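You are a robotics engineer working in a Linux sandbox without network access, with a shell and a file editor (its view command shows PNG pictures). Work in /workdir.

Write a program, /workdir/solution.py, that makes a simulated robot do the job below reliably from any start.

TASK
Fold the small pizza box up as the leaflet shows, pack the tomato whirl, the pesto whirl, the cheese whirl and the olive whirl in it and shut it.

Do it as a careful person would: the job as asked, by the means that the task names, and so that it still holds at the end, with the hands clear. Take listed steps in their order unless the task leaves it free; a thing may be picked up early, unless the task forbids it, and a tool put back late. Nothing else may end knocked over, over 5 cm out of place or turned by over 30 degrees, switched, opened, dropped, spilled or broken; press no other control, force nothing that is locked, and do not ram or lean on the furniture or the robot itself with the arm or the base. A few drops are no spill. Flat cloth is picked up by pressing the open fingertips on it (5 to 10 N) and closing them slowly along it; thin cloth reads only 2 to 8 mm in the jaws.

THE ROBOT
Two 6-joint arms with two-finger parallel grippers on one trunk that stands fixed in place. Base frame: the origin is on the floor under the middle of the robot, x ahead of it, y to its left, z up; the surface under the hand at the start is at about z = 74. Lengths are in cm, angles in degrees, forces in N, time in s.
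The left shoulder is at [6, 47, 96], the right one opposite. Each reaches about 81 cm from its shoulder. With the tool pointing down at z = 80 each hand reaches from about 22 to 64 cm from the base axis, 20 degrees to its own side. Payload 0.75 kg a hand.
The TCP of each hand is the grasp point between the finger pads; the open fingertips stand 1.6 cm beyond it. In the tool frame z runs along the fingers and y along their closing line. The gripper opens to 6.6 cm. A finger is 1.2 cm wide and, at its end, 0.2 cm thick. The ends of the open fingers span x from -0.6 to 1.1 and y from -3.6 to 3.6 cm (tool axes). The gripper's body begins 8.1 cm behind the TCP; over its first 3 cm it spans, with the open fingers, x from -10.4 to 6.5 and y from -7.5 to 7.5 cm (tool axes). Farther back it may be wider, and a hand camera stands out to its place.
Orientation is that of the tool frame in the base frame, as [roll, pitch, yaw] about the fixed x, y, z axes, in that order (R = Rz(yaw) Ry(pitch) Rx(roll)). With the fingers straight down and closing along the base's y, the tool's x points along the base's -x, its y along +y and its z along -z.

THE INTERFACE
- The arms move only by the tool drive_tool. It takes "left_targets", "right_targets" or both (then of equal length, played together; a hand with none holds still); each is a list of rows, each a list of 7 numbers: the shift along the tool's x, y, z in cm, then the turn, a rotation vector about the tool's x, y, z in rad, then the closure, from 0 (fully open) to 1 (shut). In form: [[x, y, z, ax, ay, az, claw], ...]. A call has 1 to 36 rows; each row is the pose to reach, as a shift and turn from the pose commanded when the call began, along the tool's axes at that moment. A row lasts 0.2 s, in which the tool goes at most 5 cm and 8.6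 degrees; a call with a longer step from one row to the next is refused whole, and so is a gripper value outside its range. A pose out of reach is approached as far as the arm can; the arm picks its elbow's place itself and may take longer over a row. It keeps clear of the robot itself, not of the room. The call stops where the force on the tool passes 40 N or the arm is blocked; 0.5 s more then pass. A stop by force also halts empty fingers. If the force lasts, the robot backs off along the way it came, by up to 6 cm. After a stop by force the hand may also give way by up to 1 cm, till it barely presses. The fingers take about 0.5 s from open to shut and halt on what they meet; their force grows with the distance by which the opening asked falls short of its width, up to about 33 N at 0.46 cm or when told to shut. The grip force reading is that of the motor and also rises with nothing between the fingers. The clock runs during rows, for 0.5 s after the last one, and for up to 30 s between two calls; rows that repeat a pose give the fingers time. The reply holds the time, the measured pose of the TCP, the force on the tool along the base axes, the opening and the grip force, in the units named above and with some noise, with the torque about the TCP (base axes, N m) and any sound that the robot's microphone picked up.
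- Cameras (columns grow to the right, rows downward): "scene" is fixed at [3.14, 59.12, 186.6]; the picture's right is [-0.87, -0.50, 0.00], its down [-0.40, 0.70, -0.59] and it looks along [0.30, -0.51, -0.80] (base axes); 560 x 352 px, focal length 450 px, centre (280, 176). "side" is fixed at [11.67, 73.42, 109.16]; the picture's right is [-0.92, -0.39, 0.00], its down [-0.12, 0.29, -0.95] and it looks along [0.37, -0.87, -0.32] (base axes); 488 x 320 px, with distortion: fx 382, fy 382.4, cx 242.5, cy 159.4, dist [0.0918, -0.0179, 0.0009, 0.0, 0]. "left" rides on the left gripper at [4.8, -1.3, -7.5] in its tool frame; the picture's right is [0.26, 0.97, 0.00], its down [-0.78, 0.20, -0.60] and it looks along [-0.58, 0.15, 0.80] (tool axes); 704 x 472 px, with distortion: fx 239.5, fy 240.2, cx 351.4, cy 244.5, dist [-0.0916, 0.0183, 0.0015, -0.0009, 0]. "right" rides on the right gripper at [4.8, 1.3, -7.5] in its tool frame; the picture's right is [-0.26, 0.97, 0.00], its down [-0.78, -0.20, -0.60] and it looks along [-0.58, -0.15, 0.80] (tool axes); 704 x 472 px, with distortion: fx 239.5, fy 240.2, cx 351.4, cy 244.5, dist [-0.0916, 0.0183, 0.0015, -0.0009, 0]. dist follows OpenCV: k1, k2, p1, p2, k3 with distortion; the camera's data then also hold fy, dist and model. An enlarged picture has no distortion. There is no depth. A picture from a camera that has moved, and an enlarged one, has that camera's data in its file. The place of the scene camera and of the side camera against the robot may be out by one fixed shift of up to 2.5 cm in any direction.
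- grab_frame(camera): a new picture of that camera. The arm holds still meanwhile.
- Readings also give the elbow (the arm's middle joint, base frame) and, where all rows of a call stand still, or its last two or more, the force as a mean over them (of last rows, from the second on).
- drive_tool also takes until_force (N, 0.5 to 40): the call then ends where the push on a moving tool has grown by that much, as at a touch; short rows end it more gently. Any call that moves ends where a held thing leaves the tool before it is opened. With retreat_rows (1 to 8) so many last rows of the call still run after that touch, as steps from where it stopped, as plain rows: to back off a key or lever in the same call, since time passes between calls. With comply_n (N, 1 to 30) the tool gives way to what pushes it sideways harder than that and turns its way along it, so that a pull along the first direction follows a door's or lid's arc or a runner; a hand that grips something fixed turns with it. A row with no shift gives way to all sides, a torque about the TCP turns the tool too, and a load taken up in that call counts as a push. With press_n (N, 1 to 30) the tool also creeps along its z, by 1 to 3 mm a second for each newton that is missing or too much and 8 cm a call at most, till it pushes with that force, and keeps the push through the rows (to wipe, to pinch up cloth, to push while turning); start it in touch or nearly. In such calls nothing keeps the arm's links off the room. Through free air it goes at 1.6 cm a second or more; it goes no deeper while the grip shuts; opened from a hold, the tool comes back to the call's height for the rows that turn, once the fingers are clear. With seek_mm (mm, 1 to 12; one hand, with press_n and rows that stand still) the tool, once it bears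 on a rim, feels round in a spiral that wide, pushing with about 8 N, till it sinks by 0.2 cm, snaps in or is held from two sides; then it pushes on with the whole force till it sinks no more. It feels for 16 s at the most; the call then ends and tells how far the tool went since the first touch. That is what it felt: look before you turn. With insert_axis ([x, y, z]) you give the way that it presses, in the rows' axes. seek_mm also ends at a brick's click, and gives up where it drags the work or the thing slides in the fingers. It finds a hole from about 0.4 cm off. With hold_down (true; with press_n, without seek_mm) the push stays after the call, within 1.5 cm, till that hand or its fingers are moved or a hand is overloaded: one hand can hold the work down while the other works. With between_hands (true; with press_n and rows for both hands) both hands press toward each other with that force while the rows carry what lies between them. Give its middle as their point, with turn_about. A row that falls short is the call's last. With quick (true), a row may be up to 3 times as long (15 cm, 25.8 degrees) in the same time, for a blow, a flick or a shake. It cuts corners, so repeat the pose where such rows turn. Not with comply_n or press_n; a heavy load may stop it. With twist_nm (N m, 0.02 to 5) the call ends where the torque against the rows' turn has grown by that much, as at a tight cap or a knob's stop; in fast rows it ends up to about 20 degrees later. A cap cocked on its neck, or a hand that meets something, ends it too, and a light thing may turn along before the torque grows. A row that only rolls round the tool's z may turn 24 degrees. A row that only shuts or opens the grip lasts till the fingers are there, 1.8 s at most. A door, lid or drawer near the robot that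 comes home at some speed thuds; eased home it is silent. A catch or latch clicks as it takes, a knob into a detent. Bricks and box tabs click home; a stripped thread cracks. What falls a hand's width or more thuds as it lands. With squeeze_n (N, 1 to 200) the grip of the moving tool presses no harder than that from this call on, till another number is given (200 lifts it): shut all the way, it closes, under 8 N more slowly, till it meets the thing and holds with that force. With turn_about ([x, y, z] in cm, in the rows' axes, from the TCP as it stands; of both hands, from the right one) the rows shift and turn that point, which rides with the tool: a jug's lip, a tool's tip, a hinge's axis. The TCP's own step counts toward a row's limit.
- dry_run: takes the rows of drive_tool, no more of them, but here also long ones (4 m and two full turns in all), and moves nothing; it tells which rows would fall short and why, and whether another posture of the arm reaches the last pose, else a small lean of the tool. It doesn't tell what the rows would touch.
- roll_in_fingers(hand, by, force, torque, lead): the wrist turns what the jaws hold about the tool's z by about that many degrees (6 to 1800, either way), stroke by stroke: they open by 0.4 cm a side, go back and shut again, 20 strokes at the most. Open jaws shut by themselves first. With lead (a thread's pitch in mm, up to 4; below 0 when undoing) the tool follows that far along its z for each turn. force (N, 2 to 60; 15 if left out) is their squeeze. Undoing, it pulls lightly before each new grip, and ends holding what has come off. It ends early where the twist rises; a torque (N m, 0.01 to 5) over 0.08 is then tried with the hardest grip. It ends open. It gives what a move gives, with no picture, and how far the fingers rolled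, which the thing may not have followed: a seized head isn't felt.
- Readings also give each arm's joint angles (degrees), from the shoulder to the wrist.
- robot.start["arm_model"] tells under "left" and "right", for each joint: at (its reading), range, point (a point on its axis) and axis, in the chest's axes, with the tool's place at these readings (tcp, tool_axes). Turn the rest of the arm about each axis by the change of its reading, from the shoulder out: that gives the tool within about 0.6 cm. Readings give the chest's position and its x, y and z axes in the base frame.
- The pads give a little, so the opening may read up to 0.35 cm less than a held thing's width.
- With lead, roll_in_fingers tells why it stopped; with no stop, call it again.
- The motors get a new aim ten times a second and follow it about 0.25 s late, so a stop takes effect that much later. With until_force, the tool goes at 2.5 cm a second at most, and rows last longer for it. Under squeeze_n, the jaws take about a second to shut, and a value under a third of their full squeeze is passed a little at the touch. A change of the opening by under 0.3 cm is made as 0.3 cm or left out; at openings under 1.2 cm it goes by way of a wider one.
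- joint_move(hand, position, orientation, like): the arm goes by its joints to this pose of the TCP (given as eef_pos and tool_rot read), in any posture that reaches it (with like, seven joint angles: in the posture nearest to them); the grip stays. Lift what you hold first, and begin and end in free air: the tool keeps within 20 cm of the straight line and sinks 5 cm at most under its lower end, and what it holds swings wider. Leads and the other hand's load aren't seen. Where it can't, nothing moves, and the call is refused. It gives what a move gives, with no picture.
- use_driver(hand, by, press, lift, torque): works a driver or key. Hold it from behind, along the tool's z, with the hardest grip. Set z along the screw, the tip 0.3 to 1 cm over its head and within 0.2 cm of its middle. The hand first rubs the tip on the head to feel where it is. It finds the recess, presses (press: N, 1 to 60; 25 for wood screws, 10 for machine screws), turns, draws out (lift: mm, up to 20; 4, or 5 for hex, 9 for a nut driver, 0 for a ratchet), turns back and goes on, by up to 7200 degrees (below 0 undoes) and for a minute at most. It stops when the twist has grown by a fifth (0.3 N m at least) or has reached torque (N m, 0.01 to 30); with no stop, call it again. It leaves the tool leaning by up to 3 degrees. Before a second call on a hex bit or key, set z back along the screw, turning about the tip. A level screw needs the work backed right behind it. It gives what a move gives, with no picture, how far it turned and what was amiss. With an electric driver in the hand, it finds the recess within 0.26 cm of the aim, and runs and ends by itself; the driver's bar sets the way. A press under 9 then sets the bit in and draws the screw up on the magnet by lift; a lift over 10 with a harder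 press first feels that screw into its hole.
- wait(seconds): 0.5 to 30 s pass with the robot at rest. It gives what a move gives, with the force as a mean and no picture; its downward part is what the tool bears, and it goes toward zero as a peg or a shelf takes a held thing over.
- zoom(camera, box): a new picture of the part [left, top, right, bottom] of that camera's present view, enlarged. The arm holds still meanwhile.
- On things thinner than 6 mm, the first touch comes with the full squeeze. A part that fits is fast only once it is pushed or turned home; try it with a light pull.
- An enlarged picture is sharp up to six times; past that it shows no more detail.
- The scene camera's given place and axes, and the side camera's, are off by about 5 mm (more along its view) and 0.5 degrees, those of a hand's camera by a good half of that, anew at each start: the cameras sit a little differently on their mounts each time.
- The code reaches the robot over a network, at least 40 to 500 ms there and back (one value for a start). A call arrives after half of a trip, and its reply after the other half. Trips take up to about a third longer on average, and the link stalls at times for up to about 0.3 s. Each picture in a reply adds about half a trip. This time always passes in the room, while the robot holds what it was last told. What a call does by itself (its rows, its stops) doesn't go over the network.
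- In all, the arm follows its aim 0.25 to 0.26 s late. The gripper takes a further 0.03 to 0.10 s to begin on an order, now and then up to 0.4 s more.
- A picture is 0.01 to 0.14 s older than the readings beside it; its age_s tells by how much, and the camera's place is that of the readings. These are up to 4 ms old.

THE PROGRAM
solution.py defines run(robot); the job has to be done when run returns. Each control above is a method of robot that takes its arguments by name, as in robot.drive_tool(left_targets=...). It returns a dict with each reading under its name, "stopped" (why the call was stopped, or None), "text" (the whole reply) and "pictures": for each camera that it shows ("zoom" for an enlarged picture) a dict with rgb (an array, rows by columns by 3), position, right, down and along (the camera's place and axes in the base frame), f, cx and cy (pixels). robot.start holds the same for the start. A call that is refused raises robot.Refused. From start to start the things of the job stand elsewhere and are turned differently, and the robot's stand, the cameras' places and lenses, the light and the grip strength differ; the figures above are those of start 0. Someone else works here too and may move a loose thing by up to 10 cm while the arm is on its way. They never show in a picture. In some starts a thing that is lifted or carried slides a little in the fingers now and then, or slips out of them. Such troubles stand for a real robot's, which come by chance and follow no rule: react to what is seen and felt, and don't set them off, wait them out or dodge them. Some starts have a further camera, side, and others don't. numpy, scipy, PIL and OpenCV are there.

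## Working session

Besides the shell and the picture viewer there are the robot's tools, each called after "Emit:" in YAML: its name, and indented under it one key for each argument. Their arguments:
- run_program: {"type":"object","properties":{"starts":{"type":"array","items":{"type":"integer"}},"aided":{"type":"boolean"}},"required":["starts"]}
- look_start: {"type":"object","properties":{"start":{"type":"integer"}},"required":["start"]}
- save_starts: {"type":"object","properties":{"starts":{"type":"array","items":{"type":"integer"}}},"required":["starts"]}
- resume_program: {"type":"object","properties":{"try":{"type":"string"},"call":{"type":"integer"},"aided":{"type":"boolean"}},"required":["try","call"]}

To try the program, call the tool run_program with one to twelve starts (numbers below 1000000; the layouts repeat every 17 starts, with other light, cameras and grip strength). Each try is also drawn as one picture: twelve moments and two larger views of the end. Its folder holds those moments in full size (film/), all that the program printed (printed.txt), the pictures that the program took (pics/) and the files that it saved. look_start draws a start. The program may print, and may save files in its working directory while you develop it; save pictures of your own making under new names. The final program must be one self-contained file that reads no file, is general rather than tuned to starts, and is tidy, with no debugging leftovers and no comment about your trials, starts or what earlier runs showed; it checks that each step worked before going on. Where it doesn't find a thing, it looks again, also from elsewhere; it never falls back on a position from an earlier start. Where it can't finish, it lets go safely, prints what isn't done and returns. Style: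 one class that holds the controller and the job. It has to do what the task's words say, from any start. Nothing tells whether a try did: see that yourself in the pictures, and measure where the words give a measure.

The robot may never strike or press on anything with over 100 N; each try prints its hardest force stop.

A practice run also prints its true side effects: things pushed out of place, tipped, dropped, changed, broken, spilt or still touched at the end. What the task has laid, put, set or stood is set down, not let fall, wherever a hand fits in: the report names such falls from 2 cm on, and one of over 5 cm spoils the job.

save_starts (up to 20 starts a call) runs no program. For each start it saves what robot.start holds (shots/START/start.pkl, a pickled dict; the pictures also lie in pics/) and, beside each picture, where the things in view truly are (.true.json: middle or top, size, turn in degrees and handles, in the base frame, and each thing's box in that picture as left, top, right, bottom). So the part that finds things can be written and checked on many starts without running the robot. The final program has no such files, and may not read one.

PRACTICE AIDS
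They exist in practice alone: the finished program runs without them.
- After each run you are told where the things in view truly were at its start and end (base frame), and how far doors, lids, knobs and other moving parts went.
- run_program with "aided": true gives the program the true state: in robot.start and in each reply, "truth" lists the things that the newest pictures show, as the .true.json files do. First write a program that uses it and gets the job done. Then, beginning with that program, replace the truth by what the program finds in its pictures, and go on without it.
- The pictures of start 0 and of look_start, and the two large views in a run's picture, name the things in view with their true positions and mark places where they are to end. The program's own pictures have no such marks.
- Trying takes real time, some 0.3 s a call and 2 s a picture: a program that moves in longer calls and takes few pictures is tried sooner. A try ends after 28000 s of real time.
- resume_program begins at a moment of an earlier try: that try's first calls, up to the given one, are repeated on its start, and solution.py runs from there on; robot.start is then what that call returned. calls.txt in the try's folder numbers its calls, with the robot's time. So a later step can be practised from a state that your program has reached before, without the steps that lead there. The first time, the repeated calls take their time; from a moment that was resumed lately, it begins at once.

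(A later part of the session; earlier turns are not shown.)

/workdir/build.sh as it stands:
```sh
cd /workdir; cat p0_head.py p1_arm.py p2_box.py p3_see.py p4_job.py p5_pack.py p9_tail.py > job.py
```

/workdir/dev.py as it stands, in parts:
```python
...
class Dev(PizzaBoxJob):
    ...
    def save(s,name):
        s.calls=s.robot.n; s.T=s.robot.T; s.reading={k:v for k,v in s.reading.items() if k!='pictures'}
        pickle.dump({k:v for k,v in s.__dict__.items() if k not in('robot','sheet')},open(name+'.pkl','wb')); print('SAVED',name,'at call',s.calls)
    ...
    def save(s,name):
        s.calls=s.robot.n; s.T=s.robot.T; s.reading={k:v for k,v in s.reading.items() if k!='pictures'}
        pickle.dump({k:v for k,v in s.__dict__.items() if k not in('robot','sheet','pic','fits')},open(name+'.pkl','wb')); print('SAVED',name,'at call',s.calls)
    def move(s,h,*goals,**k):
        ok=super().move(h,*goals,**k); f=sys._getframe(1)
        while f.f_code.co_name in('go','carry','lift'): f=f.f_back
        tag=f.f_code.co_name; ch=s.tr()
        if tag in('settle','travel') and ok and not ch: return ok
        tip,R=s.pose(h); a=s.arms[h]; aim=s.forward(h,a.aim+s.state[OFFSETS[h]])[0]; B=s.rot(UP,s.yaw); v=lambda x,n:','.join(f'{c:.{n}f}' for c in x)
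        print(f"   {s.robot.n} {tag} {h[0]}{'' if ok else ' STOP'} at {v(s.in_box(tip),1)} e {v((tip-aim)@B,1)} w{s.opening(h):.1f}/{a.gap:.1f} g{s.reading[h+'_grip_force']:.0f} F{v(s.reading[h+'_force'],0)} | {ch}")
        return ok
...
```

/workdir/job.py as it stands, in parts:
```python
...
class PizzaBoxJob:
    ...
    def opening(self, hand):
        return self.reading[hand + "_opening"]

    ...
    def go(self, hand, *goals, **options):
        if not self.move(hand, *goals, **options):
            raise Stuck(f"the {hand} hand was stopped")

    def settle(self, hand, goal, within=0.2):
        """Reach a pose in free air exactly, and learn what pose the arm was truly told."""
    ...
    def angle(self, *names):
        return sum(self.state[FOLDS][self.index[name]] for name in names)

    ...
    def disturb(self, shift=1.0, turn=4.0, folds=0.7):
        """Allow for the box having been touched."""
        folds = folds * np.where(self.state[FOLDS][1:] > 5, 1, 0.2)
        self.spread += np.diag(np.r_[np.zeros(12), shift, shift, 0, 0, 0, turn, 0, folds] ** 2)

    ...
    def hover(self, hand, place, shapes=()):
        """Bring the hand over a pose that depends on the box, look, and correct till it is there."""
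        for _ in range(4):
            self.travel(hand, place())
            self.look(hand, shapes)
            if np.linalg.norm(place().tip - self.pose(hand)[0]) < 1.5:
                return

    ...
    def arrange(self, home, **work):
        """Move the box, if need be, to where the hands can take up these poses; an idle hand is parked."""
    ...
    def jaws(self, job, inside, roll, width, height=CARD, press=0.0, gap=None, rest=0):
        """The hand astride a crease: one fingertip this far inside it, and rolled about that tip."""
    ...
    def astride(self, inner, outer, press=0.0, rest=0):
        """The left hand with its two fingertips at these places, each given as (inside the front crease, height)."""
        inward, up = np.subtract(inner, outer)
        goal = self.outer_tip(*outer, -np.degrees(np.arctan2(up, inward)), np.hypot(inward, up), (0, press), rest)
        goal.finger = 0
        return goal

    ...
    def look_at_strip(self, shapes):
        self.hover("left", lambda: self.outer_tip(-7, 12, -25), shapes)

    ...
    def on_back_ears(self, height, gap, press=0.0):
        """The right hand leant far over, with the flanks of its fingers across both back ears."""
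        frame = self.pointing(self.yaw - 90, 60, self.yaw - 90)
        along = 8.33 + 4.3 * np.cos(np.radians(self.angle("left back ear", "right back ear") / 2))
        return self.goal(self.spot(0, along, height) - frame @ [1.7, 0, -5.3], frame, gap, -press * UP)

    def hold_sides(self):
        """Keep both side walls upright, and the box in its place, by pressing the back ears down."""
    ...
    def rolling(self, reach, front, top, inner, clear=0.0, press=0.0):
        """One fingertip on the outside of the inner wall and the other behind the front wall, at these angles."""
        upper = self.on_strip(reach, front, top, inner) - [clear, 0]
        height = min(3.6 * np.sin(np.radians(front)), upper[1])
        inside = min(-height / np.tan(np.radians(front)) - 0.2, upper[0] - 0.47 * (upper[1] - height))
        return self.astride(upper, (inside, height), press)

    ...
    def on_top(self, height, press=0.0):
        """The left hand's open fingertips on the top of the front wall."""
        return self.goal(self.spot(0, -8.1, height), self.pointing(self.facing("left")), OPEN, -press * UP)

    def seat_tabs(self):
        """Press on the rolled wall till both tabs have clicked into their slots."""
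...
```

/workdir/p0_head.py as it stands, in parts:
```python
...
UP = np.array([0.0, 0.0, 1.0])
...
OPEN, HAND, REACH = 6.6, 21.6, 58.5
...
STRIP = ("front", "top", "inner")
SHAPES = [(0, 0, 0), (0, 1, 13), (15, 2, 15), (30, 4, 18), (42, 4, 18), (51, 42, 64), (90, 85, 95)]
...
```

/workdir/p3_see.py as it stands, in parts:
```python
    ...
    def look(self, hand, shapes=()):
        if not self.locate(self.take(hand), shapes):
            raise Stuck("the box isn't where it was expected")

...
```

```bash
cd /workdir && for s in 074_start0 074_start3 074_start2 074_start13 074_start12 072_start9; do echo "#### $s"; awk '/== 2/{f=1} /== 3/{if(f)exit} f' runs/$s/log.txt | grep -v '!!' | grep -E 'curl|raise|push_front|look l' | cut -c1-170 | tail -12; done; grep -n "def raise_strip" -A 10 old/v3/p4_job.py
```

```text
#### 074_start0
 216 look l ok 64/129 [64, 60, 55, 45, 31, 15, 32] box 36.3,14.7,181 e(0.6,-0.4,-0) fr=0/0 to=-0/-0 in=-0/-0
   224 curl_strip l at -0.1,-16.1,0.5 e -0.1,0.1,0.2 w6.6/6.6 g1 F-13,19,11 | 
   225 curl_strip l at -0.1,-13.9,4.3 e -0.1,0.7,0.1 w6.6/6.6 g1 F0,7,-5 | to=16 in=40 @=35.8,15.0,181
   226 curl_strip l at -0.2,-17.0,8.2 e -0.2,0.0,-0.2 w6.6/6.6 g0 F-2,1,-8 | to=2 in=16
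 228 look l ok 51/102 [47, 51, 49, 36, 21] box 36.4,14.7,181 e(0.6,-0.3,-0) fr=0/0 to=1/2 in=15/16
   230 raise_strip l at -0.2,-4.4,8.2 e -0.2,-0.0,0.1 w6.6/6.6 g0 F-8,9,4 | rfe=84 fr=72 to=18 lfe=84 in=59
   231 raise_strip l at 0.0,-14.1,14.7 e 0.0,0.3,0.1 w6.6/6.6 g0 F-0,-1,-8 | rfe=82 fr=32 to=5 lfe=81 in=28
 233 look l ok 49/121 [19, 20, 49, 48, 46] box 36.3,14.8,181 e(0.5,-0.2,-0) fr=30/32 to=6/5 in=30/28
   236 push_front l at -0.0,-11.7,3.5 e -0.0,-0.0,0.1 w6.6/6.6 g0 F-8,4,6 | 
   237 push_front l at -0.1,-6.0,5.2 e -0.1,-0.3,-0.2 w6.6/6.6 g1 F-7,9,4 | rs=76 rfe=89 fr=89 ls=75 lfe=89
   238 push_front l at -0.1,-12.6,13.6 e -0.1,0.0,0.2 w6.6/6.6 g0 F-1,0,-9 | rfe=82 fr=43 lfe=81
 240 look l ok 49/120 [21, 21, 22, 49, 47] box 36.3,14.8,181 e(0.5,-0.2,-0) fr=41/43 to=8/5 in=25/28
#### 074_start3
 198 look l ok 82/160  box 38.9,16.7,183 e(0.0,-0.2,-0) 
 205 look l ok 82/163  box 36.1,15.1,181 e(0.2,-0.2,0) 
 207 look l ok 69/131 [69, 64, 57, 48, 36, 19, 35] box 36.1,15.1,181 e(0.2,-0.2,0) fr=-0/0 to=-0/-0 in=-0/-0
   214 curl_strip l at -0.2,-16.1,0.5 e -0.2,0.1,0.1 w6.6/6.6 g0 F-11,19,9 | @=36.0,15.4,181
   215 curl_strip l at -0.2,-14.5,4.3 e -0.2,0.1,0.1 w6.6/6.6 g0 F-4,15,0 | to=15 in=34
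   216 curl_strip l at -0.1,-17.0,8.4 e -0.1,0.1,0.0 w6.6/6.6 g0 F1,-0,-9 | to=0 in=12
 218 look l ok 53/104 [51, 53, 50, 35, 25] box 36.2,15.3,181 e(0.1,-0.1,-0) fr=-0/1 to=1/0 in=14/12
   220 raise_strip l at -0.2,-4.6,8.0 e -0.2,-0.2,-0.1 w6.6/6.6 g0 F-9,9,3 | rfe=92 fr=89 to=9 ls=75 lfe=90 in=24
   221 raise_strip l at -0.2,-14.4,14.4 e -0.2,0.0,-0.2 w6.6/6.6 g0 F0,-1,-8 | rfe=81 fr=42 to=4 lfe=80 in=16
 223 look l ok 56/117 [22, 22, 24, 56, 56] box 36.1,15.3,181 e(0.0,-0.1,-0) fr=39/42 to=5/4 in=18/16
#### 074_start2
 186 look l ok 61/124 [61, 58, 52, 38, 30, 19, 28] box 37.9,15.8,180 e(-0.4,-0.2,-1) fr=-0/0 to=-0/-0 in=-0/0
   195 curl_strip l at -0.0,-16.0,0.6 e -0.0,0.2,0.2 w6.6/6.6 g2 F-11,14,9 | 
   196 curl_strip l at -0.1,-14.4,4.3 e -0.1,0.2,0.1 w6.6/6.6 g2 F-2,11,-3 | to=18 in=31 @=38.3,15.9,181
   197 curl_strip l at -0.0,-17.2,8.5 e -0.0,-0.1,0.1 w6.5/6.6 g0 F-3,0,-8 | to=4 in=12
 199 look l ok 48/96 [44, 48, 46, 34, 20] box 38.0,15.7,179 e(-0.3,-0.2,-2) fr=-0/0 to=1/4 in=15/12
   202 raise_strip l at -0.3,-4.5,8.3 e -0.3,-0.1,0.2 w6.5/6.6 g0 F-11,9,5 | fr=68 to=39 in=40
   203 raise_strip l at -0.1,-14.5,14.8 e -0.1,-0.1,0.2 w6.5/6.6 g0 F-0,-0,-8 | fr=31 to=17 in=19
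 205 look l ok 43/106 [18, 18, 20, 43, 41] box 38.0,15.7,180 e(-0.3,-0.2,-1) fr=33/31 to=7/17 in=24/19
   207 push_front l at -0.1,-11.7,3.6 e -0.1,-0.1,0.0 w6.5/6.6 g0 F-10,4,4 | 
   208 push_front l at -0.1,-6.0,5.3 e -0.1,-0.3,-0.1 w6.6/6.6 g1 F-11,10,5 | rfe=90 fr=88 lfe=89
   209 push_front l at -0.0,-12.8,13.6 e -0.0,-0.1,0.2 w6.5/6.6 g0 F-1,-1,-9 | rfe=84 fr=43 lfe=85
 211 look l ok 46/105 [17, 17, 18, 46, 43] box 38.0,15.7,180 e(-0.3,-0.2,-1) fr=41/43 to=9/17 in=28/19
#### 074_start13
 329 look l ok 63/129 [63, 58, 54, 44, 33, 16, 26] box 36.5,14.7,180 e(-0.4,-0.5,-1) fr=0/0 to=-0/0 in=-0/0
   339 curl_strip l at -0.1,-16.3,0.6 e -0.1,-0.1,0.3 w6.6/6.6 g0 F-14,21,12 | @=37.1,15.4,181
   340 curl_strip l at -0.1,-14.4,4.4 e -0.1,0.1,0.2 w6.6/6.6 g0 F-5,16,3 | to=12 in=37 @=37.2,15.2,180
   341 curl_strip l at -0.1,-17.0,8.6 e -0.1,0.1,0.2 w6.6/6.6 g0 F-2,-0,-8 | to=-1 in=15
 343 look l ok 49/106 [46, 49, 47, 34, 23] box 36.6,14.7,179 e(-0.6,-0.5,-1) fr=0/0 to=1/-1 in=14/15
   346 raise_strip l at -0.2,-4.7,8.2 e -0.2,-0.3,0.1 w6.6/6.6 g0 F-8,8,2 | lfe=84 fr=68 to=15 in=65 @=37.2,15.1,180
   347 raise_strip l at -0.1,-14.4,14.7 e -0.1,-0.0,0.2 w6.6/6.6 g0 F-1,-0,-8 | lfe=80 fr=30 to=1 in=32
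 349 look l ok 47/111 [20, 20, 47, 45, 44] box 36.6,14.7,179 e(-0.6,-0.4,-1) fr=31/30 to=5/1 in=25/32
   352 push_front l at -0.1,-11.6,3.5 e -0.1,0.1,0.0 w6.6/6.6 g0 F-6,3,4 | 
   353 push_front l at -0.0,-5.8,5.3 e -0.0,-0.1,-0.1 w6.6/6.6 g0 F-10,10,5 | ls=77 rfe=91 lfe=91 fr=91
   354 push_front l at -0.0,-12.4,13.6 e -0.0,0.2,0.2 w6.6/6.6 g0 F-1,-1,-7 | rfe=84 lfe=80 fr=44
 356 look l ok 48/112 [23, 23, 24, 48, 48] box 36.6,14.7,179 e(-0.6,-0.4,-2) fr=45/44 to=6/1 in=22/31
#### 074_start12
 241 look l ok 57/126 [57, 55, 50, 37, 28, 15, 27] box 38.9,13.6,181 e(0.4,0.2,1) fr=0/0 to=0/-0 in=0/-0 rs=84/74
   250 curl_strip l at -0.1,-16.2,0.5 e -0.1,0.0,0.2 w6.6/6.6 g0 F-12,20,11 | 
   251 curl_strip l at -0.0,-13.9,4.3 e -0.0,0.6,0.1 w6.6/6.6 g0 F-1,7,-5 | to=15 in=41 @=38.5,13.3,180
   252 curl_strip l at -0.1,-17.0,8.4 e -0.1,0.0,0.0 w6.6/6.6 g0 F-1,0,-8 | to=2 in=17
 254 look l ok 47/102 [43, 47, 46, 33, 20] box 38.2,12.8,179 e(-0.3,-0.5,-1) fr=0/-0 to=1/2 in=14/17
   257 raise_strip l at -0.1,-4.5,8.3 e -0.1,-0.1,0.3 w6.6/6.6 g0 F-8,8,4 | ls=74 rfe=83 fr=70 to=17 lfe=83 in=59
   258 raise_strip l at 0.1,-14.4,14.8 e 0.1,-0.0,0.2 w6.6/6.6 g0 F-1,-1,-8 | rfe=81 fr=32 to=5 lfe=80 in=28
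 260 look l ok 50/121 [19, 19, 50, 44, 42] box 38.2,12.9,179 e(-0.3,-0.4,-1) fr=30/32 to=5/5 in=27/28
   263 push_front l at -0.2,-11.7,3.5 e -0.2,-0.0,0.1 w6.6/6.6 g0 F-8,4,5 | 
   264 push_front l at -0.2,-6.0,5.4 e -0.2,-0.3,0.0 w6.6/6.6 g0 F-11,9,4 | rs=72 rfe=92 fr=90 lfe=92
   265 push_front l at -0.1,-12.7,13.6 e -0.1,0.0,0.2 w6.6/6.6 g0 F-0,-1,-8 | rfe=81 fr=44 lfe=80
 267 look l ok 42/108 [17, 17, 19, 42, 42] box 38.3,12.8,179 e(-0.2,-0.5,-1) fr=42/44 to=7/5 in=24/28
#### 072_start9
 298 look l ok 78/160  box 39.0,17.3,183 e(-0.5,-0.2,1) 
 305 look l ok 80/162  box 36.3,15.0,181 e(-0.4,-0.2,1) 
 307 look l ok 63/128 [63, 60, 56, 35, 33, 18, 34] box 36.4,15.1,181 e(-0.3,-0.1,1) fr=-0/0 to=0/-0 in=0/-0
   316 curl_strip l at -0.0,-16.1,0.5 e -0.0,0.2,0.2 w6.6/6.6 g0 F-14,18,3 | @=36.8,15.2,180
   317 curl_strip l at 0.0,-14.4,4.4 e 0.0,0.2,0.2 w6.6/6.6 g0 F-6,14,-2 | to=16 in=33 @=36.8,15.1,180
   318 curl_strip l at -0.0,-17.2,8.4 e -0.0,-0.2,0.0 w6.6/6.6 g0 F-0,-0,-9 | to=1 in=12
 320 look l ok 49/103 [49, 49, 46, 24, 22] box 36.6,15.1,180 e(-0.2,0.0,0) fr=-0/0 to=3/1 in=12/12
   322 raise_strip l at -0.0,-4.5,8.1 e -0.0,-0.1,0.0 w6.6/6.6 g0 F-11,10,4 | rs=77 rfe=91 fr=90 to=9 in=21 lfe=91 @=36.8,15.0,180
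   323 raise_strip l at -0.3,-14.2,14.6 e -0.3,0.2,0.0 w6.6/6.6 g0 F-2,-1,-8 | rfe=80 fr=42 to=4 in=15 lfe=80
 325 look l ok 52/109 [22, 22, 37, 47, 52] box 36.5,15.1,181 e(-0.3,0.1,1) fr=40/42 to=7/4 in=15/15
341:    def raise_strip(self):
342-        """Take the strip's raised edge up on the outer finger's pad."""
343-        inside, height = self.on_strip(5)
344-        low = max(height - 1.5, 0)
345-        self.settle("left", self.outer_tip(inside - 1.2, height + 1, -10))
346-        path = [(inside - 1.2, low), (inside + 0.9, low), (-9.3, 2), (-8.2, 4), (-6.5, 5.6), (-4.5, 6.8), (-2.5, 7.6),
347-                (-0.5, 7.8), (1, 7.5)]
348-        self.move("left", *[self.outer_tip(*point, -10) for point in path], step=0.6)
349-        self.go("left", self.outer_tip(-4, 9, -10), self.outer_tip(-8, 10, -10), self.outer_tip(-9, 14, -10))
350-
351-    def push_front(self):
```

```bash
cd /workdir
cat > gx <<'E'
#!/bin/sh
# ./gx 'GLOB' NAME 'code' : dev solution that picks runs/GLOB/NAME.pkl by the robot's time
cd /workdir; sh build.sh; python3 -c "import dev" || exit 1
cat > solution.py <<F
import sys,glob
sys.path.insert(0,'/workdir')
from dev import *
@guard
def run(robot):
    fs=[f for g in '$1'.split() for f in glob.glob('/workdir/runs/'+g+'/$2.pkl')]
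    d=Dev(robot,min(fs,key=lambda f:abs(pickle.load(open(f,'rb'))['reading']['time_s']-robot.start['time_s'])))
    $3
F
python3 - <<F
import glob,pickle
print({f.split('/')[-2]:pickle.load(open(f,'rb'))['calls'] for g in '$1'.split() for f in sorted(glob.glob('/workdir/runs/'+g+'/$2.pkl'))})
F
E
chmod +x gx
cat > e1.py <<'E'
from dev import *
def ab(s):
    poses = [s.rolling(2.5, 42, 30, 13), s.astride((2.9, 1), (-0.9, 1.7)), s.on_top(5)]
    s.arrange((38, 17), left=poses, right=[s.on_back_ears(5, OPEN)])
    s.look_at_strip(SHAPES[3:]); s.hold_sides(); s.look("left"); s.clicks=0
    job, now = s.job("left", "front", (0, -8.65), 1), [s.angle(name) for name in STRIP]
    start = s.rolling(1.2, *now, 2)
    s.settle("left", s.goal(start.tip + 3 * UP, start.frame, start.gap))
    bent = 1.3*now[2]+8
    stages = ((1.2, (0, 0, 0), 0), (1.1, (55, 15, 0), 0), (0.9, (75, 25, 0), 0), (0.8, (88, 35, bent-4), 1),
              (0.9, (90, 55, bent), 3), (1.15, (90, 75, bent+2), 5), (1.5, (90, 95, bent+4), 7), (2.4, (90, 94, 50), 4),
              (3.4, (90, 92, 54), 3))
    path = [s.rolling(reach, *np.maximum(angles, now), 0, press) for reach, angles, press in stages]
    s.go("left", start, *path[:3], step=0.6, turn=3)
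    for goal in [*path[3:], s.astride((2.9, 1), (-0.9, 1.7), 3)]:
        s.go("left", goal, step=0.6, turn=3)
    s.go("right", s.on_back_ears(5.3, 5.2, 10), step=0.4, hold=2)
    for inside, roll in zip(np.linspace(2.6, 0.8, 7), np.linspace(11, 0, 7)):
        height = 1 + 0.15 * (2.6 - inside)
        width = (inside + 0.15) * np.cos(np.radians(roll)) + (5.25 - height) * np.sin(np.radians(roll))
        s.go("left", s.jaws(job, inside, roll, width, height, 3, gap=width - 0.3), hold=2, squeeze_n=13)
    s.save('pinch')
E
./gx '074*' s4 'import e1; e1.ab(d)'
```

```text
{'074_start0': 277, '074_start1': 264, '074_start12': 307, '074_start13': 394, '074_start2': 248, '074_start3': 261, '074_start6': 319}
```

Emit:
resume_program:
  try: "074_start6"
  call: 319
  aided: true

```text
start 6: the program ran to its end; ended at 669 s after 30 calls; force stops 2, the hardest at 40 N; side effects: wj box front is still touched; wj box inner is still touched; wj box right back ear is still touched; wj box left back ear is still touched; picture: runs/075_start6/film.png
truly, at the start (base frame, cm): small pizza box middle [41.1, 9.7, 74.1], turned 151.0 degrees; tomato whirl middle [28.7, -32.3, 75.5], turned -98.0 degrees; small pizza box inside top [41.1, 9.5, 74.3], turned 151.0 degrees; pesto whirl middle [27.5, -40.8, 75.5], turned -28.0 degrees; cheese whirl middle [37.2, -33.5, 75.5], turned 42.0 degrees; olive whirl middle [36.0, -42.0, 75.5], turned 112.0 degrees; small baking tray middle [32.4, -37.2, 74.5], turned -98.0 degrees; small pizza box back wall middle [35.7, -0.1, 74.1], turned to -0.0 degrees (shut 90.0, open 0.0); small pizza box right back ear middle [26.4, 5.1, 74.1], turned to 0.0 degrees (shut 90.0, open 0.0); small pizza box right lid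 wing middle [21.9, -5.1, 74.1], turned to 0.0 degrees (shut 90.0, open 0.0); small pizza box lid middle [30.5, -9.5, 74.1], turned to 0.0 degrees (shut 90.0, open 0.0); small pizza box left lid wing middle [38.8, -14.5, 74.1], turned to 0.0 degrees (shut 90.0, open 0.0); small pizza box left back ear middle [45.1, -5.3, 74.1], turned to 0.0 degrees (shut 90.0, open 0.0); small pizza box right side middle [31.8, 14.9, 74.1], turned to -0.0 degrees (shut 90.0, open 0.0); small pizza box lid flap middle [25.5, -18.4, 74.1], turned to 0.0 degrees (shut 90.0, open 0.0); small pizza box left side middle [50.5, 4.5, 74.1], turned to -0.0 degrees (shut 90.0, open 0.0)
truly, at the end (base frame, cm): small pizza box middle [35.6, 20.4, 74.4], turned 179.0 degrees; tomato whirl middle [28.7, -32.3, 75.5], turned -98.0 degrees; small pizza box inside top [35.6, 20.3, 74.5], turned 179.0 degrees; pesto whirl middle [27.5, -40.8, 75.5], turned -28.0 degrees; cheese whirl middle [37.2, -33.5, 75.5], turned 42.0 degrees; olive whirl middle [36.0, -42.0, 75.5], turned 112.0 degrees; small pizza box front wall middle [35.7, 29.2, 77.1], turned to 86.7 degrees (shut 90.0, open 0.0); small pizza box inner wall middle [35.7, 27.4, 78.3], turned to 112.6 degrees (shut 90.0, open 0.0); small pizza box wall top middle [35.7, 29.1, 80.0], turned to 31.6 degrees (shut 90.0, open 0.0); small pizza box left front ear middle [40.8, 28.7, 77.0], turned to 89.5 degrees (shut 90.0, open 0.0); small pizza box right front ear middle [30.4, 28.8, 77.2], turned to 89.4 degrees (shut 90.0, open 0.0); small pizza box left back ear middle [41.2, 10.3, 76.6], turned to 53.8 degrees (shut 90.0, open 0.0); small pizza box back wall middle [35.4, 9.2, 74.2], turned to 1.2 degrees (shut 90.0, open 0.0); small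 pizza box right back ear middle [29.9, 11.1, 76.8], turned to 69.3 degrees (shut 90.0, open 0.0); small pizza box left side middle [43.6, 20.3, 76.9], turned to 91.5 degrees (shut 90.0, open 0.0); small pizza box right side middle [27.4, 20.5, 77.0], turned to 89.2 degrees (shut 90.0, open 0.0)
truly, parts that move: small pizza box back wall turns from 90 (shut) to 0 (open) degrees: -0 at the start, -1.5 to 2.3 on the way, 1.2 at the end; small pizza box right back ear turns from 90 (shut) to 0 (open) degrees: 0 at the start, -11.2 to 154.1 on the way, 69.3 at the end; small pizza box right lid wing turns from 90 (shut) to 0 (open) degrees: 0 at the start, 0 to 0.3 on the way, 0.3 at the end; small pizza box lid turns from 90 (shut) to 0 (open) degrees: 0 at the start, 0 to 1.2 on the way, 0 at the end; small pizza box left lid wing turns from 90 (shut) to 0 (open) degrees: 0 at the start, 0 to 0.3 on the way, 0.3 at the end; small pizza box left back ear turns from 90 (shut) to 0 (open) degrees: 0 at the start, -18.6 to 152.7 on the way, 53.8 at the end; small pizza box right side turns from 90 (shut) to 0 (open) degrees: -0 at the start, -0 to 140.8 on the way, 89.2 at the end; small pizza box lid flap turns from 90 (shut) to 0 (open) degrees: 0 at the start, 0 to 0.1 on the way, 0.1 at the end
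```

Emit:
resume_program:
  try: "074_start3"
  call: 261
  aided: true

```text
start 3: the program ran to its end; ended at 587 s after 34 calls; force stops 1, the hardest at 40 N; side effects: wj box front is still touched; wj box roll is still touched; wj box inner is still touched; wj box right back ear is still touched; wj box left back ear is still touched; picture: runs/076_start3/film.png
truly, at the start (base frame, cm): small pizza box middle [38.6, 13.1, 74.1], turned -157.0 degrees; tomato whirl middle [44.8, -29.1, 75.5], turned -89.0 degrees; small pizza box inside top [38.6, 12.9, 74.3], turned -157.0 degrees; pesto whirl middle [44.9, -37.7, 75.5], turned -19.0 degrees; cheese whirl middle [53.4, -29.0, 75.5], turned 51.0 degrees; olive whirl middle [53.5, -37.6, 75.5], turned 121.0 degrees; small baking tray middle [49.2, -33.4, 74.5], turned -89.0 degrees; small pizza box right side middle [28.7, 8.9, 74.1], turned to 0.0 degrees (shut 90.0, open 0.0); small pizza box right back ear middle [33.0, -1.4, 74.1], turned to 0.0 degrees (shut 90.0, open 0.0); small pizza box back wall middle [42.9, 2.7, 74.1], turned to -0.0 degrees (shut 90.0, open 0.0); small pizza box right front ear middle [24.3, 19.3, 74.1], turned to -0.0 degrees (shut 90.0, open 0.0); small pizza box lid flap middle [51.0, -16.6, 74.1], turned to 0.0 degrees (shut 90.0, open 0.0); small pizza box right lid wing middle [38.2, -11.2, 74.1], turned to 0.0 degrees (shut 90.0, open 0.0); small pizza box front wall middle [34.2, 23.4, 74.1], turned to -0.0 degrees (shut 90.0, open 0.0); small pizza box lid middle [47.0, -7.1, 74.1], turned to 0.0 degrees (shut 90.0, open 0.0); small pizza box wall top middle [33.1, 26.1, 74.1], turned to -0.0 degrees (shut 90.0, open 0.0)
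truly, at the end (base frame, cm): small pizza box middle [36.1, 17.1, 74.1], turned 177.0 degrees; tomato whirl middle [44.8, -29.1, 75.5], turned -89.0 degrees; small pizza box inside top [36.1, 16.9, 74.3], turned 177.0 degrees; pesto whirl middle [44.9, -37.7, 75.5], turned -19.0 degrees; cheese whirl middle [53.4, -29.0, 75.5], turned 51.0 degrees; olive whirl middle [53.5, -37.6, 75.5], turned 121.0 degrees; small pizza box front wall middle [36.6, 26.7, 76.5], turned to 67.2 degrees (shut 90.0, open 0.0); small pizza box wall top middle [36.7, 27.8, 79.2], turned to 4.8 degrees (shut 90.0, open 0.0); small pizza box right front ear middle [31.4, 25.7, 76.6], turned to 88.8 degrees (shut 90.0, open 0.0); small pizza box inner wall middle [36.7, 27.7, 82.0], turned to 22.8 degrees (shut 90.0, open 0.0); small pizza box left front ear middle [42.0, 25.3, 76.9], turned to 86.3 degrees (shut 90.0, open 0.0); small pizza box right back ear middle [30.2, 10.3, 76.6], turned to 114.8 degrees (shut 90.0, open 0.0); small pizza box left back ear middle [41.5, 9.8, 76.9], turned to 118.4 degrees (shut 90.0, open 0.0); small pizza box right side middle [28.0, 17.5, 76.7], turned to 91.2 degrees (shut 90.0, open 0.0); small pizza box left side middle [44.4, 16.6, 76.7], turned to 85.1 degrees (shut 90.0, open 0.0); small pizza box back wall middle [35.4, 5.9, 74.2], turned to 0.2 degrees (shut 90.0, open 0.0)
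truly, parts that move: small pizza box right side turns from 90 (shut) to 0 (open) degrees: 0 at the start, 0 to 136.3 on the way, 91.2 at the end; small pizza box right back ear turns from 90 (shut) to 0 (open) degrees: 0 at the start, -4 to 152.2 on the way, 114.8 at the end; small pizza box back wall turns from 90 (shut) to 0 (open) degrees: -0 at the start, -1.2 to 2.4 on the way, 0.2 at the end; small pizza box right front ear turns from 90 (shut) to 0 (open) degrees: -0 at the start, -4 to 150 on the way, 88.8 at the end; small pizza box lid flap turns from 90 (shut) to 0 (open) degrees: 0 at the start, 0 to 0.2 on the way, 0.2 at the end; small pizza box right lid wing turns from 90 (shut) to 0 (open) degrees: 0 at the start, 0 to 0.2 on the way, 0.2 at the end; small pizza box front wall turns from 90 (shut) to 0 (open) degrees: -0 at the start, -0.1 to 89.2 on the way, 67.2 at the end; small pizza box lid turns from 90 (shut) to 0 (open) degrees: 0 at the start, -0.2 to 1.2 on the way, -0 at the end
```

```bash
cd /workdir; for d in runs/075* runs/076*; do echo $d; grep -v '!!' $d/log.txt | cut -c1-170; done
```

```text
runs/075_start6
   320 travel l at -4.3,9.1,11.2 e 0.0,-0.0,-0.3 w6.6/6.6 g0 F4,-4,-5 | rbe=83 lbe=82 rs=72 ls=77 rfe=81 fr=39 to=4 in=30 lfe=80 @=36.2,19.3,180
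 322 look l ok 65/154 [65, 65, 25, 43] box 35.7,18.9,179 e(-0.5,-0.4,-1) fr=41/39 to=6/4 in=22/29
 324 look r ok 64/132  box 35.7,18.9,179 e(-0.5,-0.4,-1) 
   326 hold_sides r at -0.2,3.3,4.7 e -0.2,-0.0,0.1 w6.6/6.6 g0 F-8,-11,10 | rs=75
   327 hold_sides r at -0.2,3.4,4.6 e -0.2,0.1,0.0 w6.4/6.6 g0 F-3,-4,20 | 
   328 hold_sides r at -0.3,3.5,4.2 e -0.3,0.2,-0.0 w5.4/5.6 g0 F2,2,21 | rbe=80 lbe=79 rs=83 ls=83
   329 hold_sides r at -0.4,3.6,3.9 e -0.4,0.3,-0.1 w4.5/4.7 g0 F0,-1,23 | rbe=78 lbe=75 rs=90 ls=89 rfe=86 lfe=86 @=36.1,19.4,180
   330 hold_sides r at -0.4,3.7,3.6 e -0.4,0.4,-0.1 w4.0/4.0 g1 F-6,-9,26 | rs=92 ls=92 rfe=88 lfe=88 @=36.1,19.4,180 tilt1
 331 look l ok 56/134  box 35.7,18.9,180 e(-0.4,-0.5,-0) lbe=84/75
   332 settle l at 0.2,-16.5,6.4 e 0.2,-0.1,-0.3 w3.0/3.0 g0 F2,0,2 | @=36.1,19.4,180
   334 ab l at -0.1,-10.4,5.1 e -0.1,-0.1,0.0 w3.6/3.5 g0 F7,3,-8 | fr=79
   335 ab l at -0.1,-8.7,5.1 e -0.1,-0.4,0.1 w3.1/3.0 g1 F-1,6,9 | rfe=90 fr=90 to=12 in=42 lfe=90
   336 ab l at -0.1,-8.5,5.0 e -0.1,-0.5,0.3 w2.9/2.8 g1 F6,7,0 | to=31 in=51
   337 ab l at -0.3,-8.0,4.6 e -0.3,-0.1,0.2 w2.6/2.5 g1 F-2,3,-0 | to=56 in=53
   338 ab l at -0.4,-7.8,4.4 e -0.4,-0.0,0.5 w2.2/2.2 g3 F-7,5,8 | to=65 in=62
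   339 ab l at -0.1,-7.7,3.3 e -0.1,-0.1,-0.1 w2.5/2.5 g1 F-3,3,6 | to=63 in=84 @=36.1,19.3,180
   340 ab l at -0.2,-7.5,2.5 e -0.2,-0.1,0.0 w2.9/3.0 g3 F-6,7,10 | in=87
   341 ab l at -0.1,-7.5,1.3 e -0.1,0.2,-0.1 w3.9/3.9 g1 F-7,5,3 | to=60
   342 ab r at -0.5,3.7,3.8 e -0.5,0.3,-0.3 w5.2/5.2 g0 F1,1,4 | lbe=73 rs=89 fr=86 to=48 in=94 @=35.9,19.4,179 tilt1
   343 ab l at -0.1,-7.8,1.1 e -0.1,0.0,-0.2 w3.7/3.2 g12 F-6,6,3 | to=39 in=104
   344 ab l at 0.1,-7.8,1.1 e 0.1,0.1,-0.2 w3.4/2.8 g11 F4,-5,-6 | ba=2 lbe=70 in=106 @=35.8,19.5,180 tilt2
   345 ab l at 0.2,-7.9,1.1 e 0.2,0.1,-0.2 w3.2/2.4 g12 F6,-7,-6 | rbe=76 lbe=68 to=33 in=111 @=35.8,19.7,180 tilt2
   346 ab l at 0.2,-8.1,1.0 e 0.2,0.0,-0.2 w3.2/1.9 g12 F8,-8,-7 | rbe=72 lbe=62 in=113 @=35.7,20.0,180 tilt2
   347 ab l at 0.2,-8.2,0.9 e 0.2,-0.0,-0.4 w3.2/1.5 g12 F10,-8,-9 | lbe=59 @=35.7,20.1,179 tilt1
   348 ab l at 0.3,-8.4,0.8 e 0.3,-0.1,-0.4 w3.2/1.1 g12 F9,-8,-10 | rbe=70 lbe=56 @=35.6,20.3,179 tilt1
   349 ab l at 0.3,-8.4,0.8 e 0.3,-0.1,-0.4 w3.2/0.7 g13 F9,-8,-9 | lbe=54 @=35.6,20.4,179 tilt1
SAVED pinch at call 349
runs/076_start3
   262 settle l at -0.1,-12.8,13.3 e -0.1,-0.1,-0.1 w6.6/6.6 g0 F12,-3,-5 | rs=72 rbe=82 rfe=80 fr=38 to=3 ls=75 lfe=80 in=16 lbe=84 @=35.7,19.3,180
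 263 look l ok 76/152 [76, 76, 27, 49] box 35.7,19.2,179 e(0.0,-0.1,-1) fr=36/38 to=4/3 in=17/16
 265 look r ok 65/131  box 35.9,19.3,180 e(0.2,-0.0,-0) 
   269 hold_sides r at -0.0,3.3,4.7 e -0.0,0.1,0.1 w6.6/6.6 g0 F-5,-8,8 | rs=74
   270 hold_sides r at -0.1,3.4,4.7 e -0.1,0.1,0.1 w6.5/6.6 g0 F-0,-1,18 | rs=76
   271 hold_sides r at -0.1,3.5,4.4 e -0.1,0.2,0.2 w5.4/5.6 g0 F1,-0,20 | rs=83 rbe=80 ls=80 lbe=82
   272 hold_sides r at -0.1,3.5,4.0 e -0.1,0.3,0.1 w4.5/4.7 g0 F1,1,23 | rs=89 rfe=85 ls=85
   273 hold_sides r at -0.0,3.6,3.7 e -0.0,0.3,-0.0 w3.9/4.0 g0 F-4,-7,25 | rs=92 rfe=88 fr=36 ls=89 lfe=85
 274 look l ok 65/127  box 35.9,19.3,179 e(0.2,0.0,-1) 
   275 settle l at 0.1,-16.7,6.3 e 0.1,-0.0,-0.0 w2.7/2.7 g0 F4,1,2 | @=35.8,19.3,180
   276 ab l at -0.7,-11.2,5.5 e -0.7,-0.9,0.4 w3.5/3.5 g0 F6,16,2 | rbe=93 fr=43 in=25 lbe=97 @=36.1,18.4,178
   277 ab l at -1.2,-9.8,5.6 e -1.2,-1.3,0.6 w2.9/3.1 g0 F4,23,17 | rbe=112 fr=48 to=-3 ls=91 lfe=88 in=17 lbe=114 @=36.2,17.1,176
   278 ab l at -0.7,-8.8,5.1 e -0.7,-0.8,0.4 w2.8/2.9 g0 F5,9,2 | fr=52 to=1
   279 ab l at -0.5,-8.2,4.7 e -0.5,-0.4,0.3 w2.5/2.6 g1 F-2,2,1 | rbe=114 fr=56 to=3 in=19
   280 ab l at 0.3,-8.0,3.4 e 0.3,-0.3,-0.6 w2.3/2.3 g1 F-2,3,-9 | 
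   281 ab l at 0.2,-8.0,3.0 e 0.2,-0.3,-0.4 w2.3/2.5 g1 F-10,9,3 | fr=62 in=21
   282 ab l at 0.0,-7.8,2.2 e 0.0,-0.4,-0.3 w3.0/3.0 g1 F-8,9,6 | fr=60 in=23
   283 ab l at 0.1,-7.9,1.1 e 0.1,-0.3,-0.2 w3.9/3.9 g1 F-10,10,6 | to=6 in=31
   284 ab r at -0.0,3.4,3.9 e -0.0,0.1,-0.2 w5.2/5.2 g0 F0,-2,5 | rbe=119 ls=86 lfe=85 lbe=123 @=36.2,16.9,176
   285 ab l at 0.1,-7.9,1.1 e 0.1,-0.1,-0.2 w3.2/3.2 g2 F-9,10,5 | fr=62
   287 recover r at -0.0,3.5,3.8 e 0.0,0.1,-0.1 w5.1/5.2 g0 F2,3,15 | fr=64 in=26
   288 ab l at 0.1,-7.7,1.2 e 0.1,0.1,-0.1 w2.7/2.8 g3 F8,-8,-7 | 
   290 recover r at -0.0,3.6,3.8 e 0.0,0.1,-0.1 w5.1/5.2 g0 F10,13,11 | rbe=116 fr=66 in=24 lbe=120 @=36.2,17.0,176
   291 ab l at -0.2,-7.8,1.6 e -0.2,0.1,0.3 w2.4/2.4 g1 F5,-5,1 | fr=64
   292 ab l at -0.1,-7.7,1.5 e -0.1,0.4,0.2 w2.0/1.9 g7 F5,-9,-2 | fr=66
   293 ab l at -0.0,-7.5,1.4 e -0.0,0.6,0.2 w1.6/1.5 g9 F8,-14,-0 | fr=69 lfe=87 @=36.1,17.0,176
   294 ab l at 0.0,-7.5,1.5 e 0.0,0.7,0.2 w1.5/1.1 g11 F10,-16,0 | @=36.1,17.0,177
   295 ab l at 0.1,-7.6,1.4 e 0.1,0.8,0.2 w1.4/0.7 g11 F9,-16,-0 | fr=67 lbe=118 @=36.1,17.1,177
SAVED pinch at call 295
```

```bash
cd /workdir && cat > e1.py <<'E'
from dev import *
def release(s):
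    s.go("right", s.on_back_ears(5.6, 4.6), s.on_back_ears(7.5, 6), step=0.6)
def ab(s,rel=9,prop=3.6):
    poses = [s.rolling(2.5, 42, 30, 13), s.astride((2.9, 1), (-0.9, 1.7)), s.on_top(5)]
    s.arrange((38, 17), left=poses, right=[s.on_back_ears(5, OPEN)])
    s.look_at_strip(SHAPES[3:]); s.hold_sides(); s.look("left"); s.clicks=0
    job, now = s.job("left", "front", (0, -8.65), 1), [s.angle(name) for name in STRIP]
    start = s.rolling(1.6, *now, 2)
    s.settle("left", s.goal(start.tip + 3 * UP, start.frame, start.gap))
    stages = ((1.6, (0, 0, 0), 0), (1.6, (55, 25, 25), 0), (1.5, (75, 35, 30), 0), (1.4, (88, 45, 30), 1),
                  (1.3, (90, 62, 35), 3), (1.3, (90, 80, 40), 5), (1.3, (90, 97, 45), 7), (2.4, (90, 94, 50), 4),
                  (3.4, (90, 92, 54), 3))
    path = [s.rolling(reach, *np.maximum(angles, now), 0, press) for reach, angles, press in stages]+[s.astride((2.9, 1), (-0.9, 1.7), 3)]
    s.go("left", start, *path[:4], step=0.6, turn=3)
    for i,goal in list(enumerate(path))[4:]:
        s.go("left", goal, step=0.6, turn=3)
        if i==rel: release(s)
    s.save('over')
    for inside, roll in zip(np.linspace(2.6, 0.8, 7), np.linspace(11, 0, 7)):
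        height = 1 + 0.15 * (2.6 - inside)
        width = (inside + 0.15) * np.cos(np.radians(roll)) + (5.25 - height) * np.sin(np.radians(roll))
        s.go("left", s.jaws(job, inside, roll, width, height, 3, gap=width - 0.3), hold=2, squeeze_n=13)
    s.save('pinch')
    s.go("left", s.goal(gap=0), hold=3, squeeze_n=8)
    s.move("left", s.jaws(job, 0.8, 0, 0.9, 0.8, 13, 0), hold=3)
    s.arms["left"].gap = s.opening("left")
    s.go("left", s.astride((1.8, 1.2), (-1, 1.2)), s.astride((2.3, 1.5), (-4.3, 1.5), rest=2),
                s.astride((2.3, 10), (-4.3, 10)), step=1.5, squeeze_n=200)
    s.disturb(0.5, 2, 2)
    s.hover("left", lambda: s.on_top(12), SHAPES[-2:])
    print(s.seat_tabs())
E
./gx '074*' s4 'import e1; e1.ab(d,9 if robot.start["time_s"]<560 else 5)'
```

```text
{'074_start0': 277, '074_start1': 264, '074_start12': 307, '074_start13': 394, '074_start2': 248, '074_start3': 261, '074_start6': 319}
```

Emit:
resume_program:
  try: "074_start6"
  call: 319
  aided: true

```text
start 6: the program ran to its end; ended at 680 s after 35 calls; force stops 0; side effects: none; picture: runs/077_start6/film.png
truly, at the start (base frame, cm): small pizza box middle [41.1, 9.7, 74.1], turned 151.0 degrees; tomato whirl middle [28.7, -32.3, 75.5], turned -98.0 degrees; small pizza box inside top [41.1, 9.5, 74.3], turned 151.0 degrees; pesto whirl middle [27.5, -40.8, 75.5], turned -28.0 degrees; cheese whirl middle [37.2, -33.5, 75.5], turned 42.0 degrees; olive whirl middle [36.0, -42.0, 75.5], turned 112.0 degrees; small baking tray middle [32.4, -37.2, 74.5], turned -98.0 degrees; small pizza box back wall middle [35.7, -0.1, 74.1], turned to -0.0 degrees (shut 90.0, open 0.0); small pizza box right back ear middle [26.4, 5.1, 74.1], turned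 to 0.0 degrees (shut 90.0, open 0.0); small pizza box right lid wing middle [21.9, -5.1, 74.1], turned to 0.0 degrees (shut 90.0, open 0.0); small pizza box lid middle [30.5, -9.5, 74.1], turned to 0.0 degrees (shut 90.0, open 0.0); small pizza box left lid wing middle [38.8, -14.5, 74.1], turned to 0.0 degrees (shut 90.0, open 0.0); small pizza box left back ear middle [45.1, -5.3, 74.1], turned to 0.0 degrees (shut 90.0, open 0.0); small pizza box right side middle [31.8, 14.9, 74.1], turned to -0.0 degrees (shut 90.0, open 0.0); small pizza box lid flap middle [25.5, -18.4, 74.1], turned to 0.0 degrees (shut 90.0, open 0.0); small pizza box left side middle [50.5, 4.5, 74.1], turned to -0.0 degrees (shut 90.0, open 0.0)
truly, at the end (base frame, cm): small pizza box middle [36.1, 20.2, 74.2], turned -180.0 degrees; tomato whirl middle [28.7, -32.3, 75.5], turned -98.0 degrees; small pizza box inside top [36.1, 20.1, 74.3], turned -180.0 degrees; pesto whirl middle [27.5, -40.8, 75.5], turned -28.0 degrees; cheese whirl middle [37.2, -33.5, 75.5], turned 42.0 degrees; olive whirl middle [36.0, -42.0, 75.5], turned 112.0 degrees; small pizza box right back ear middle [29.8, 11.2, 77.4], turned to 76.1 degrees (shut 90.0, open 0.0); small pizza box left back ear middle [41.9, 11.0, 77.0], turned to 69.9 degrees (shut 90.0, open 0.0); small pizza box inner wall middle [36.0, 30.4, 80.4], turned to 74.1 degrees (shut 90.0, open 0.0); small pizza box back wall middle [36.1, 9.0, 74.2], turned to -0.0 degrees (shut 90.0, open 0.0); small pizza box wall top middle [36.0, 32.2, 78.5], turned to 14.5 degrees (shut 90.0, open 0.0); small pizza box left side middle [44.6, 20.3, 76.7], turned to 82.1 degrees (shut 90.0, open 0.0); small pizza box right side middle [27.1, 20.2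, 76.6], turned to 72.2 degrees (shut 90.0, open 0.0); small pizza box front wall middle [36.0, 30.5, 76.2], turned to 51.6 degrees (shut 90.0, open 0.0); small pizza box left front ear middle [41.7, 29.0, 77.1], turned to 81.1 degrees (shut 90.0, open 0.0); small pizza box right front ear middle [29.9, 29.0, 77.5], turned to 80.8 degrees (shut 90.0, open 0.0)
truly, parts that move: small pizza box back wall turns from 90 (shut) to 0 (open) degrees: -0 at the start, -1.8 to 1.1 on the way, -0 at the end; small pizza box right back ear turns from 90 (shut) to 0 (open) degrees: 0 at the start, 0 to 83.8 on the way, 76.1 at the end; small pizza box right lid wing turns from 90 (shut) to 0 (open) degrees: 0 at the start, 0 to 0.3 on the way, 0.3 at the end; small pizza box lid turns from 90 (shut) to 0 (open) degrees: 0 at the start, 0 to 0 on the way, 0 at the end; small pizza box left lid wing turns from 90 (shut) to 0 (open) degrees: 0 at the start, 0 to 0.3 on the way, 0.3 at the end; small pizza box left back ear turns from 90 (shut) to 0 (open) degrees: 0 at the start, 0 to 82.2 on the way, 69.9 at the end; small pizza box right side turns from 90 (shut) to 0 (open) degrees: -0 at the start, -0 to 92 on the way, 72.2 at the end; small pizza box lid flap turns from 90 (shut) to 0 (open) degrees: 0 at the start, 0 to 0.1 on the way, 0.1 at the end
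```

Emit:
resume_program:
  try: "074_start3"
  call: 261
  aided: true

```text
start 3: the program ran to its end; ended at 606 s after 42 calls; force stops 0; side effects: none; picture: runs/078_start3/film.png
truly, at the start (base frame, cm): small pizza box middle [38.6, 13.1, 74.1], turned -157.0 degrees; tomato whirl middle [44.8, -29.1, 75.5], turned -89.0 degrees; small pizza box inside top [38.6, 12.9, 74.3], turned -157.0 degrees; pesto whirl middle [44.9, -37.7, 75.5], turned -19.0 degrees; cheese whirl middle [53.4, -29.0, 75.5], turned 51.0 degrees; olive whirl middle [53.5, -37.6, 75.5], turned 121.0 degrees; small baking tray middle [49.2, -33.4, 74.5], turned -89.0 degrees; small pizza box right side middle [28.7, 8.9, 74.1], turned to 0.0 degrees (shut 90.0, open 0.0); small pizza box right back ear middle [33.0, -1.4, 74.1], turned to 0.0 degrees (shut 90.0, open 0.0); small pizza box back wall middle [42.9, 2.7, 74.1], turned to -0.0 degrees (shut 90.0, open 0.0); small pizza box right front ear middle [24.3, 19.3, 74.1], turned to -0.0 degrees (shut 90.0, open 0.0); small pizza box lid flap middle [51.0, -16.6, 74.1], turned to 0.0 degrees (shut 90.0, open 0.0); small pizza box right lid wing middle [38.2, -11.2, 74.1], turned to 0.0 degrees (shut 90.0, open 0.0); small pizza box front wall middle [34.2, 23.4, 74.1], turned to -0.0 degrees (shut 90.0, open 0.0); small pizza box lid middle [47.0, -7.1, 74.1], turned to 0.0 degrees (shut 90.0, open 0.0); small pizza box wall top middle [33.1, 26.1, 74.1], turned to -0.0 degrees (shut 90.0, open 0.0)
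truly, at the end (base frame, cm): small pizza box middle [35.5, 19.6, 74.1], turned 180.0 degrees; tomato whirl middle [44.8, -29.1, 75.5], turned -89.0 degrees; small pizza box inside top [35.5, 19.5, 74.3], turned 180.0 degrees; pesto whirl middle [44.9, -37.7, 75.5], turned -19.0 degrees; cheese whirl middle [53.4, -29.0, 75.5], turned 51.0 degrees; olive whirl middle [53.5, -37.6, 75.5], turned 121.0 degrees; small pizza box right back ear middle [30.0, 10.8, 76.7], turned to 78.6 degrees (shut 90.0, open 0.0); small pizza box left back ear middle [40.8, 10.7, 76.7], turned to 79.2 degrees (shut 90.0, open 0.0); small pizza box wall top middle [35.5, 28.0, 79.3], turned to 88.9 degrees (shut 90.0, open 0.0); small pizza box back wall middle [35.4, 8.4, 74.1], turned to -0.0 degrees (shut 90.0, open 0.0); small pizza box right side middle [27.3, 19.7, 76.7], turned to 89.2 degrees (shut 90.0, open 0.0); small pizza box left side middle [43.7, 19.6, 76.7], turned to 89.2 degrees (shut 90.0, open 0.0); small pizza box inner wall middle [35.5, 27.6, 76.7], turned to 90.2 degrees (shut 90.0, open 0.0); small pizza box front wall middle [35.5, 28.3, 76.7], turned to 89.4 degrees (shut 90.0, open 0.0); small pizza box left front ear middle [40.8, 27.9, 76.7], turned to 89.6 degrees (shut 90.0, open 0.0); small pizza box right front ear middle [30.3, 28.0, 76.7], turned to 89.6 degrees (shut 90.0, open 0.0)
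truly, parts that move: small pizza box right side turns from 90 (shut) to 0 (open) degrees: 0 at the start, 0 to 92 on the way, 89.2 at the end; small pizza box right back ear turns from 90 (shut) to 0 (open) degrees: 0 at the start, 0 to 85.1 on the way, 78.6 at the end; small pizza box back wall turns from 90 (shut) to 0 (open) degrees: -0 at the start, -0.3 to 2 on the way, -0 at the end; small pizza box right front ear turns from 90 (shut) to 0 (open) degrees: -0 at the start, -0 to 90.1 on the way, 89.6 at the end; small pizza box lid flap turns from 90 (shut) to 0 (open) degrees: 0 at the start, 0 to 0.2 on the way, 0.2 at the end; small pizza box right lid wing turns from 90 (shut) to 0 (open) degrees: 0 at the start, 0 to 0.2 on the way, 0.2 at the end; small pizza box front wall turns from 90 (shut) to 0 (open) degrees: -0 at the start, -0 to 90.6 on the way, 89.4 at the end; small pizza box lid turns from 90 (shut) to 0 (open) degrees: 0 at the start, 0 to 0 on the way, -0 at the end
```

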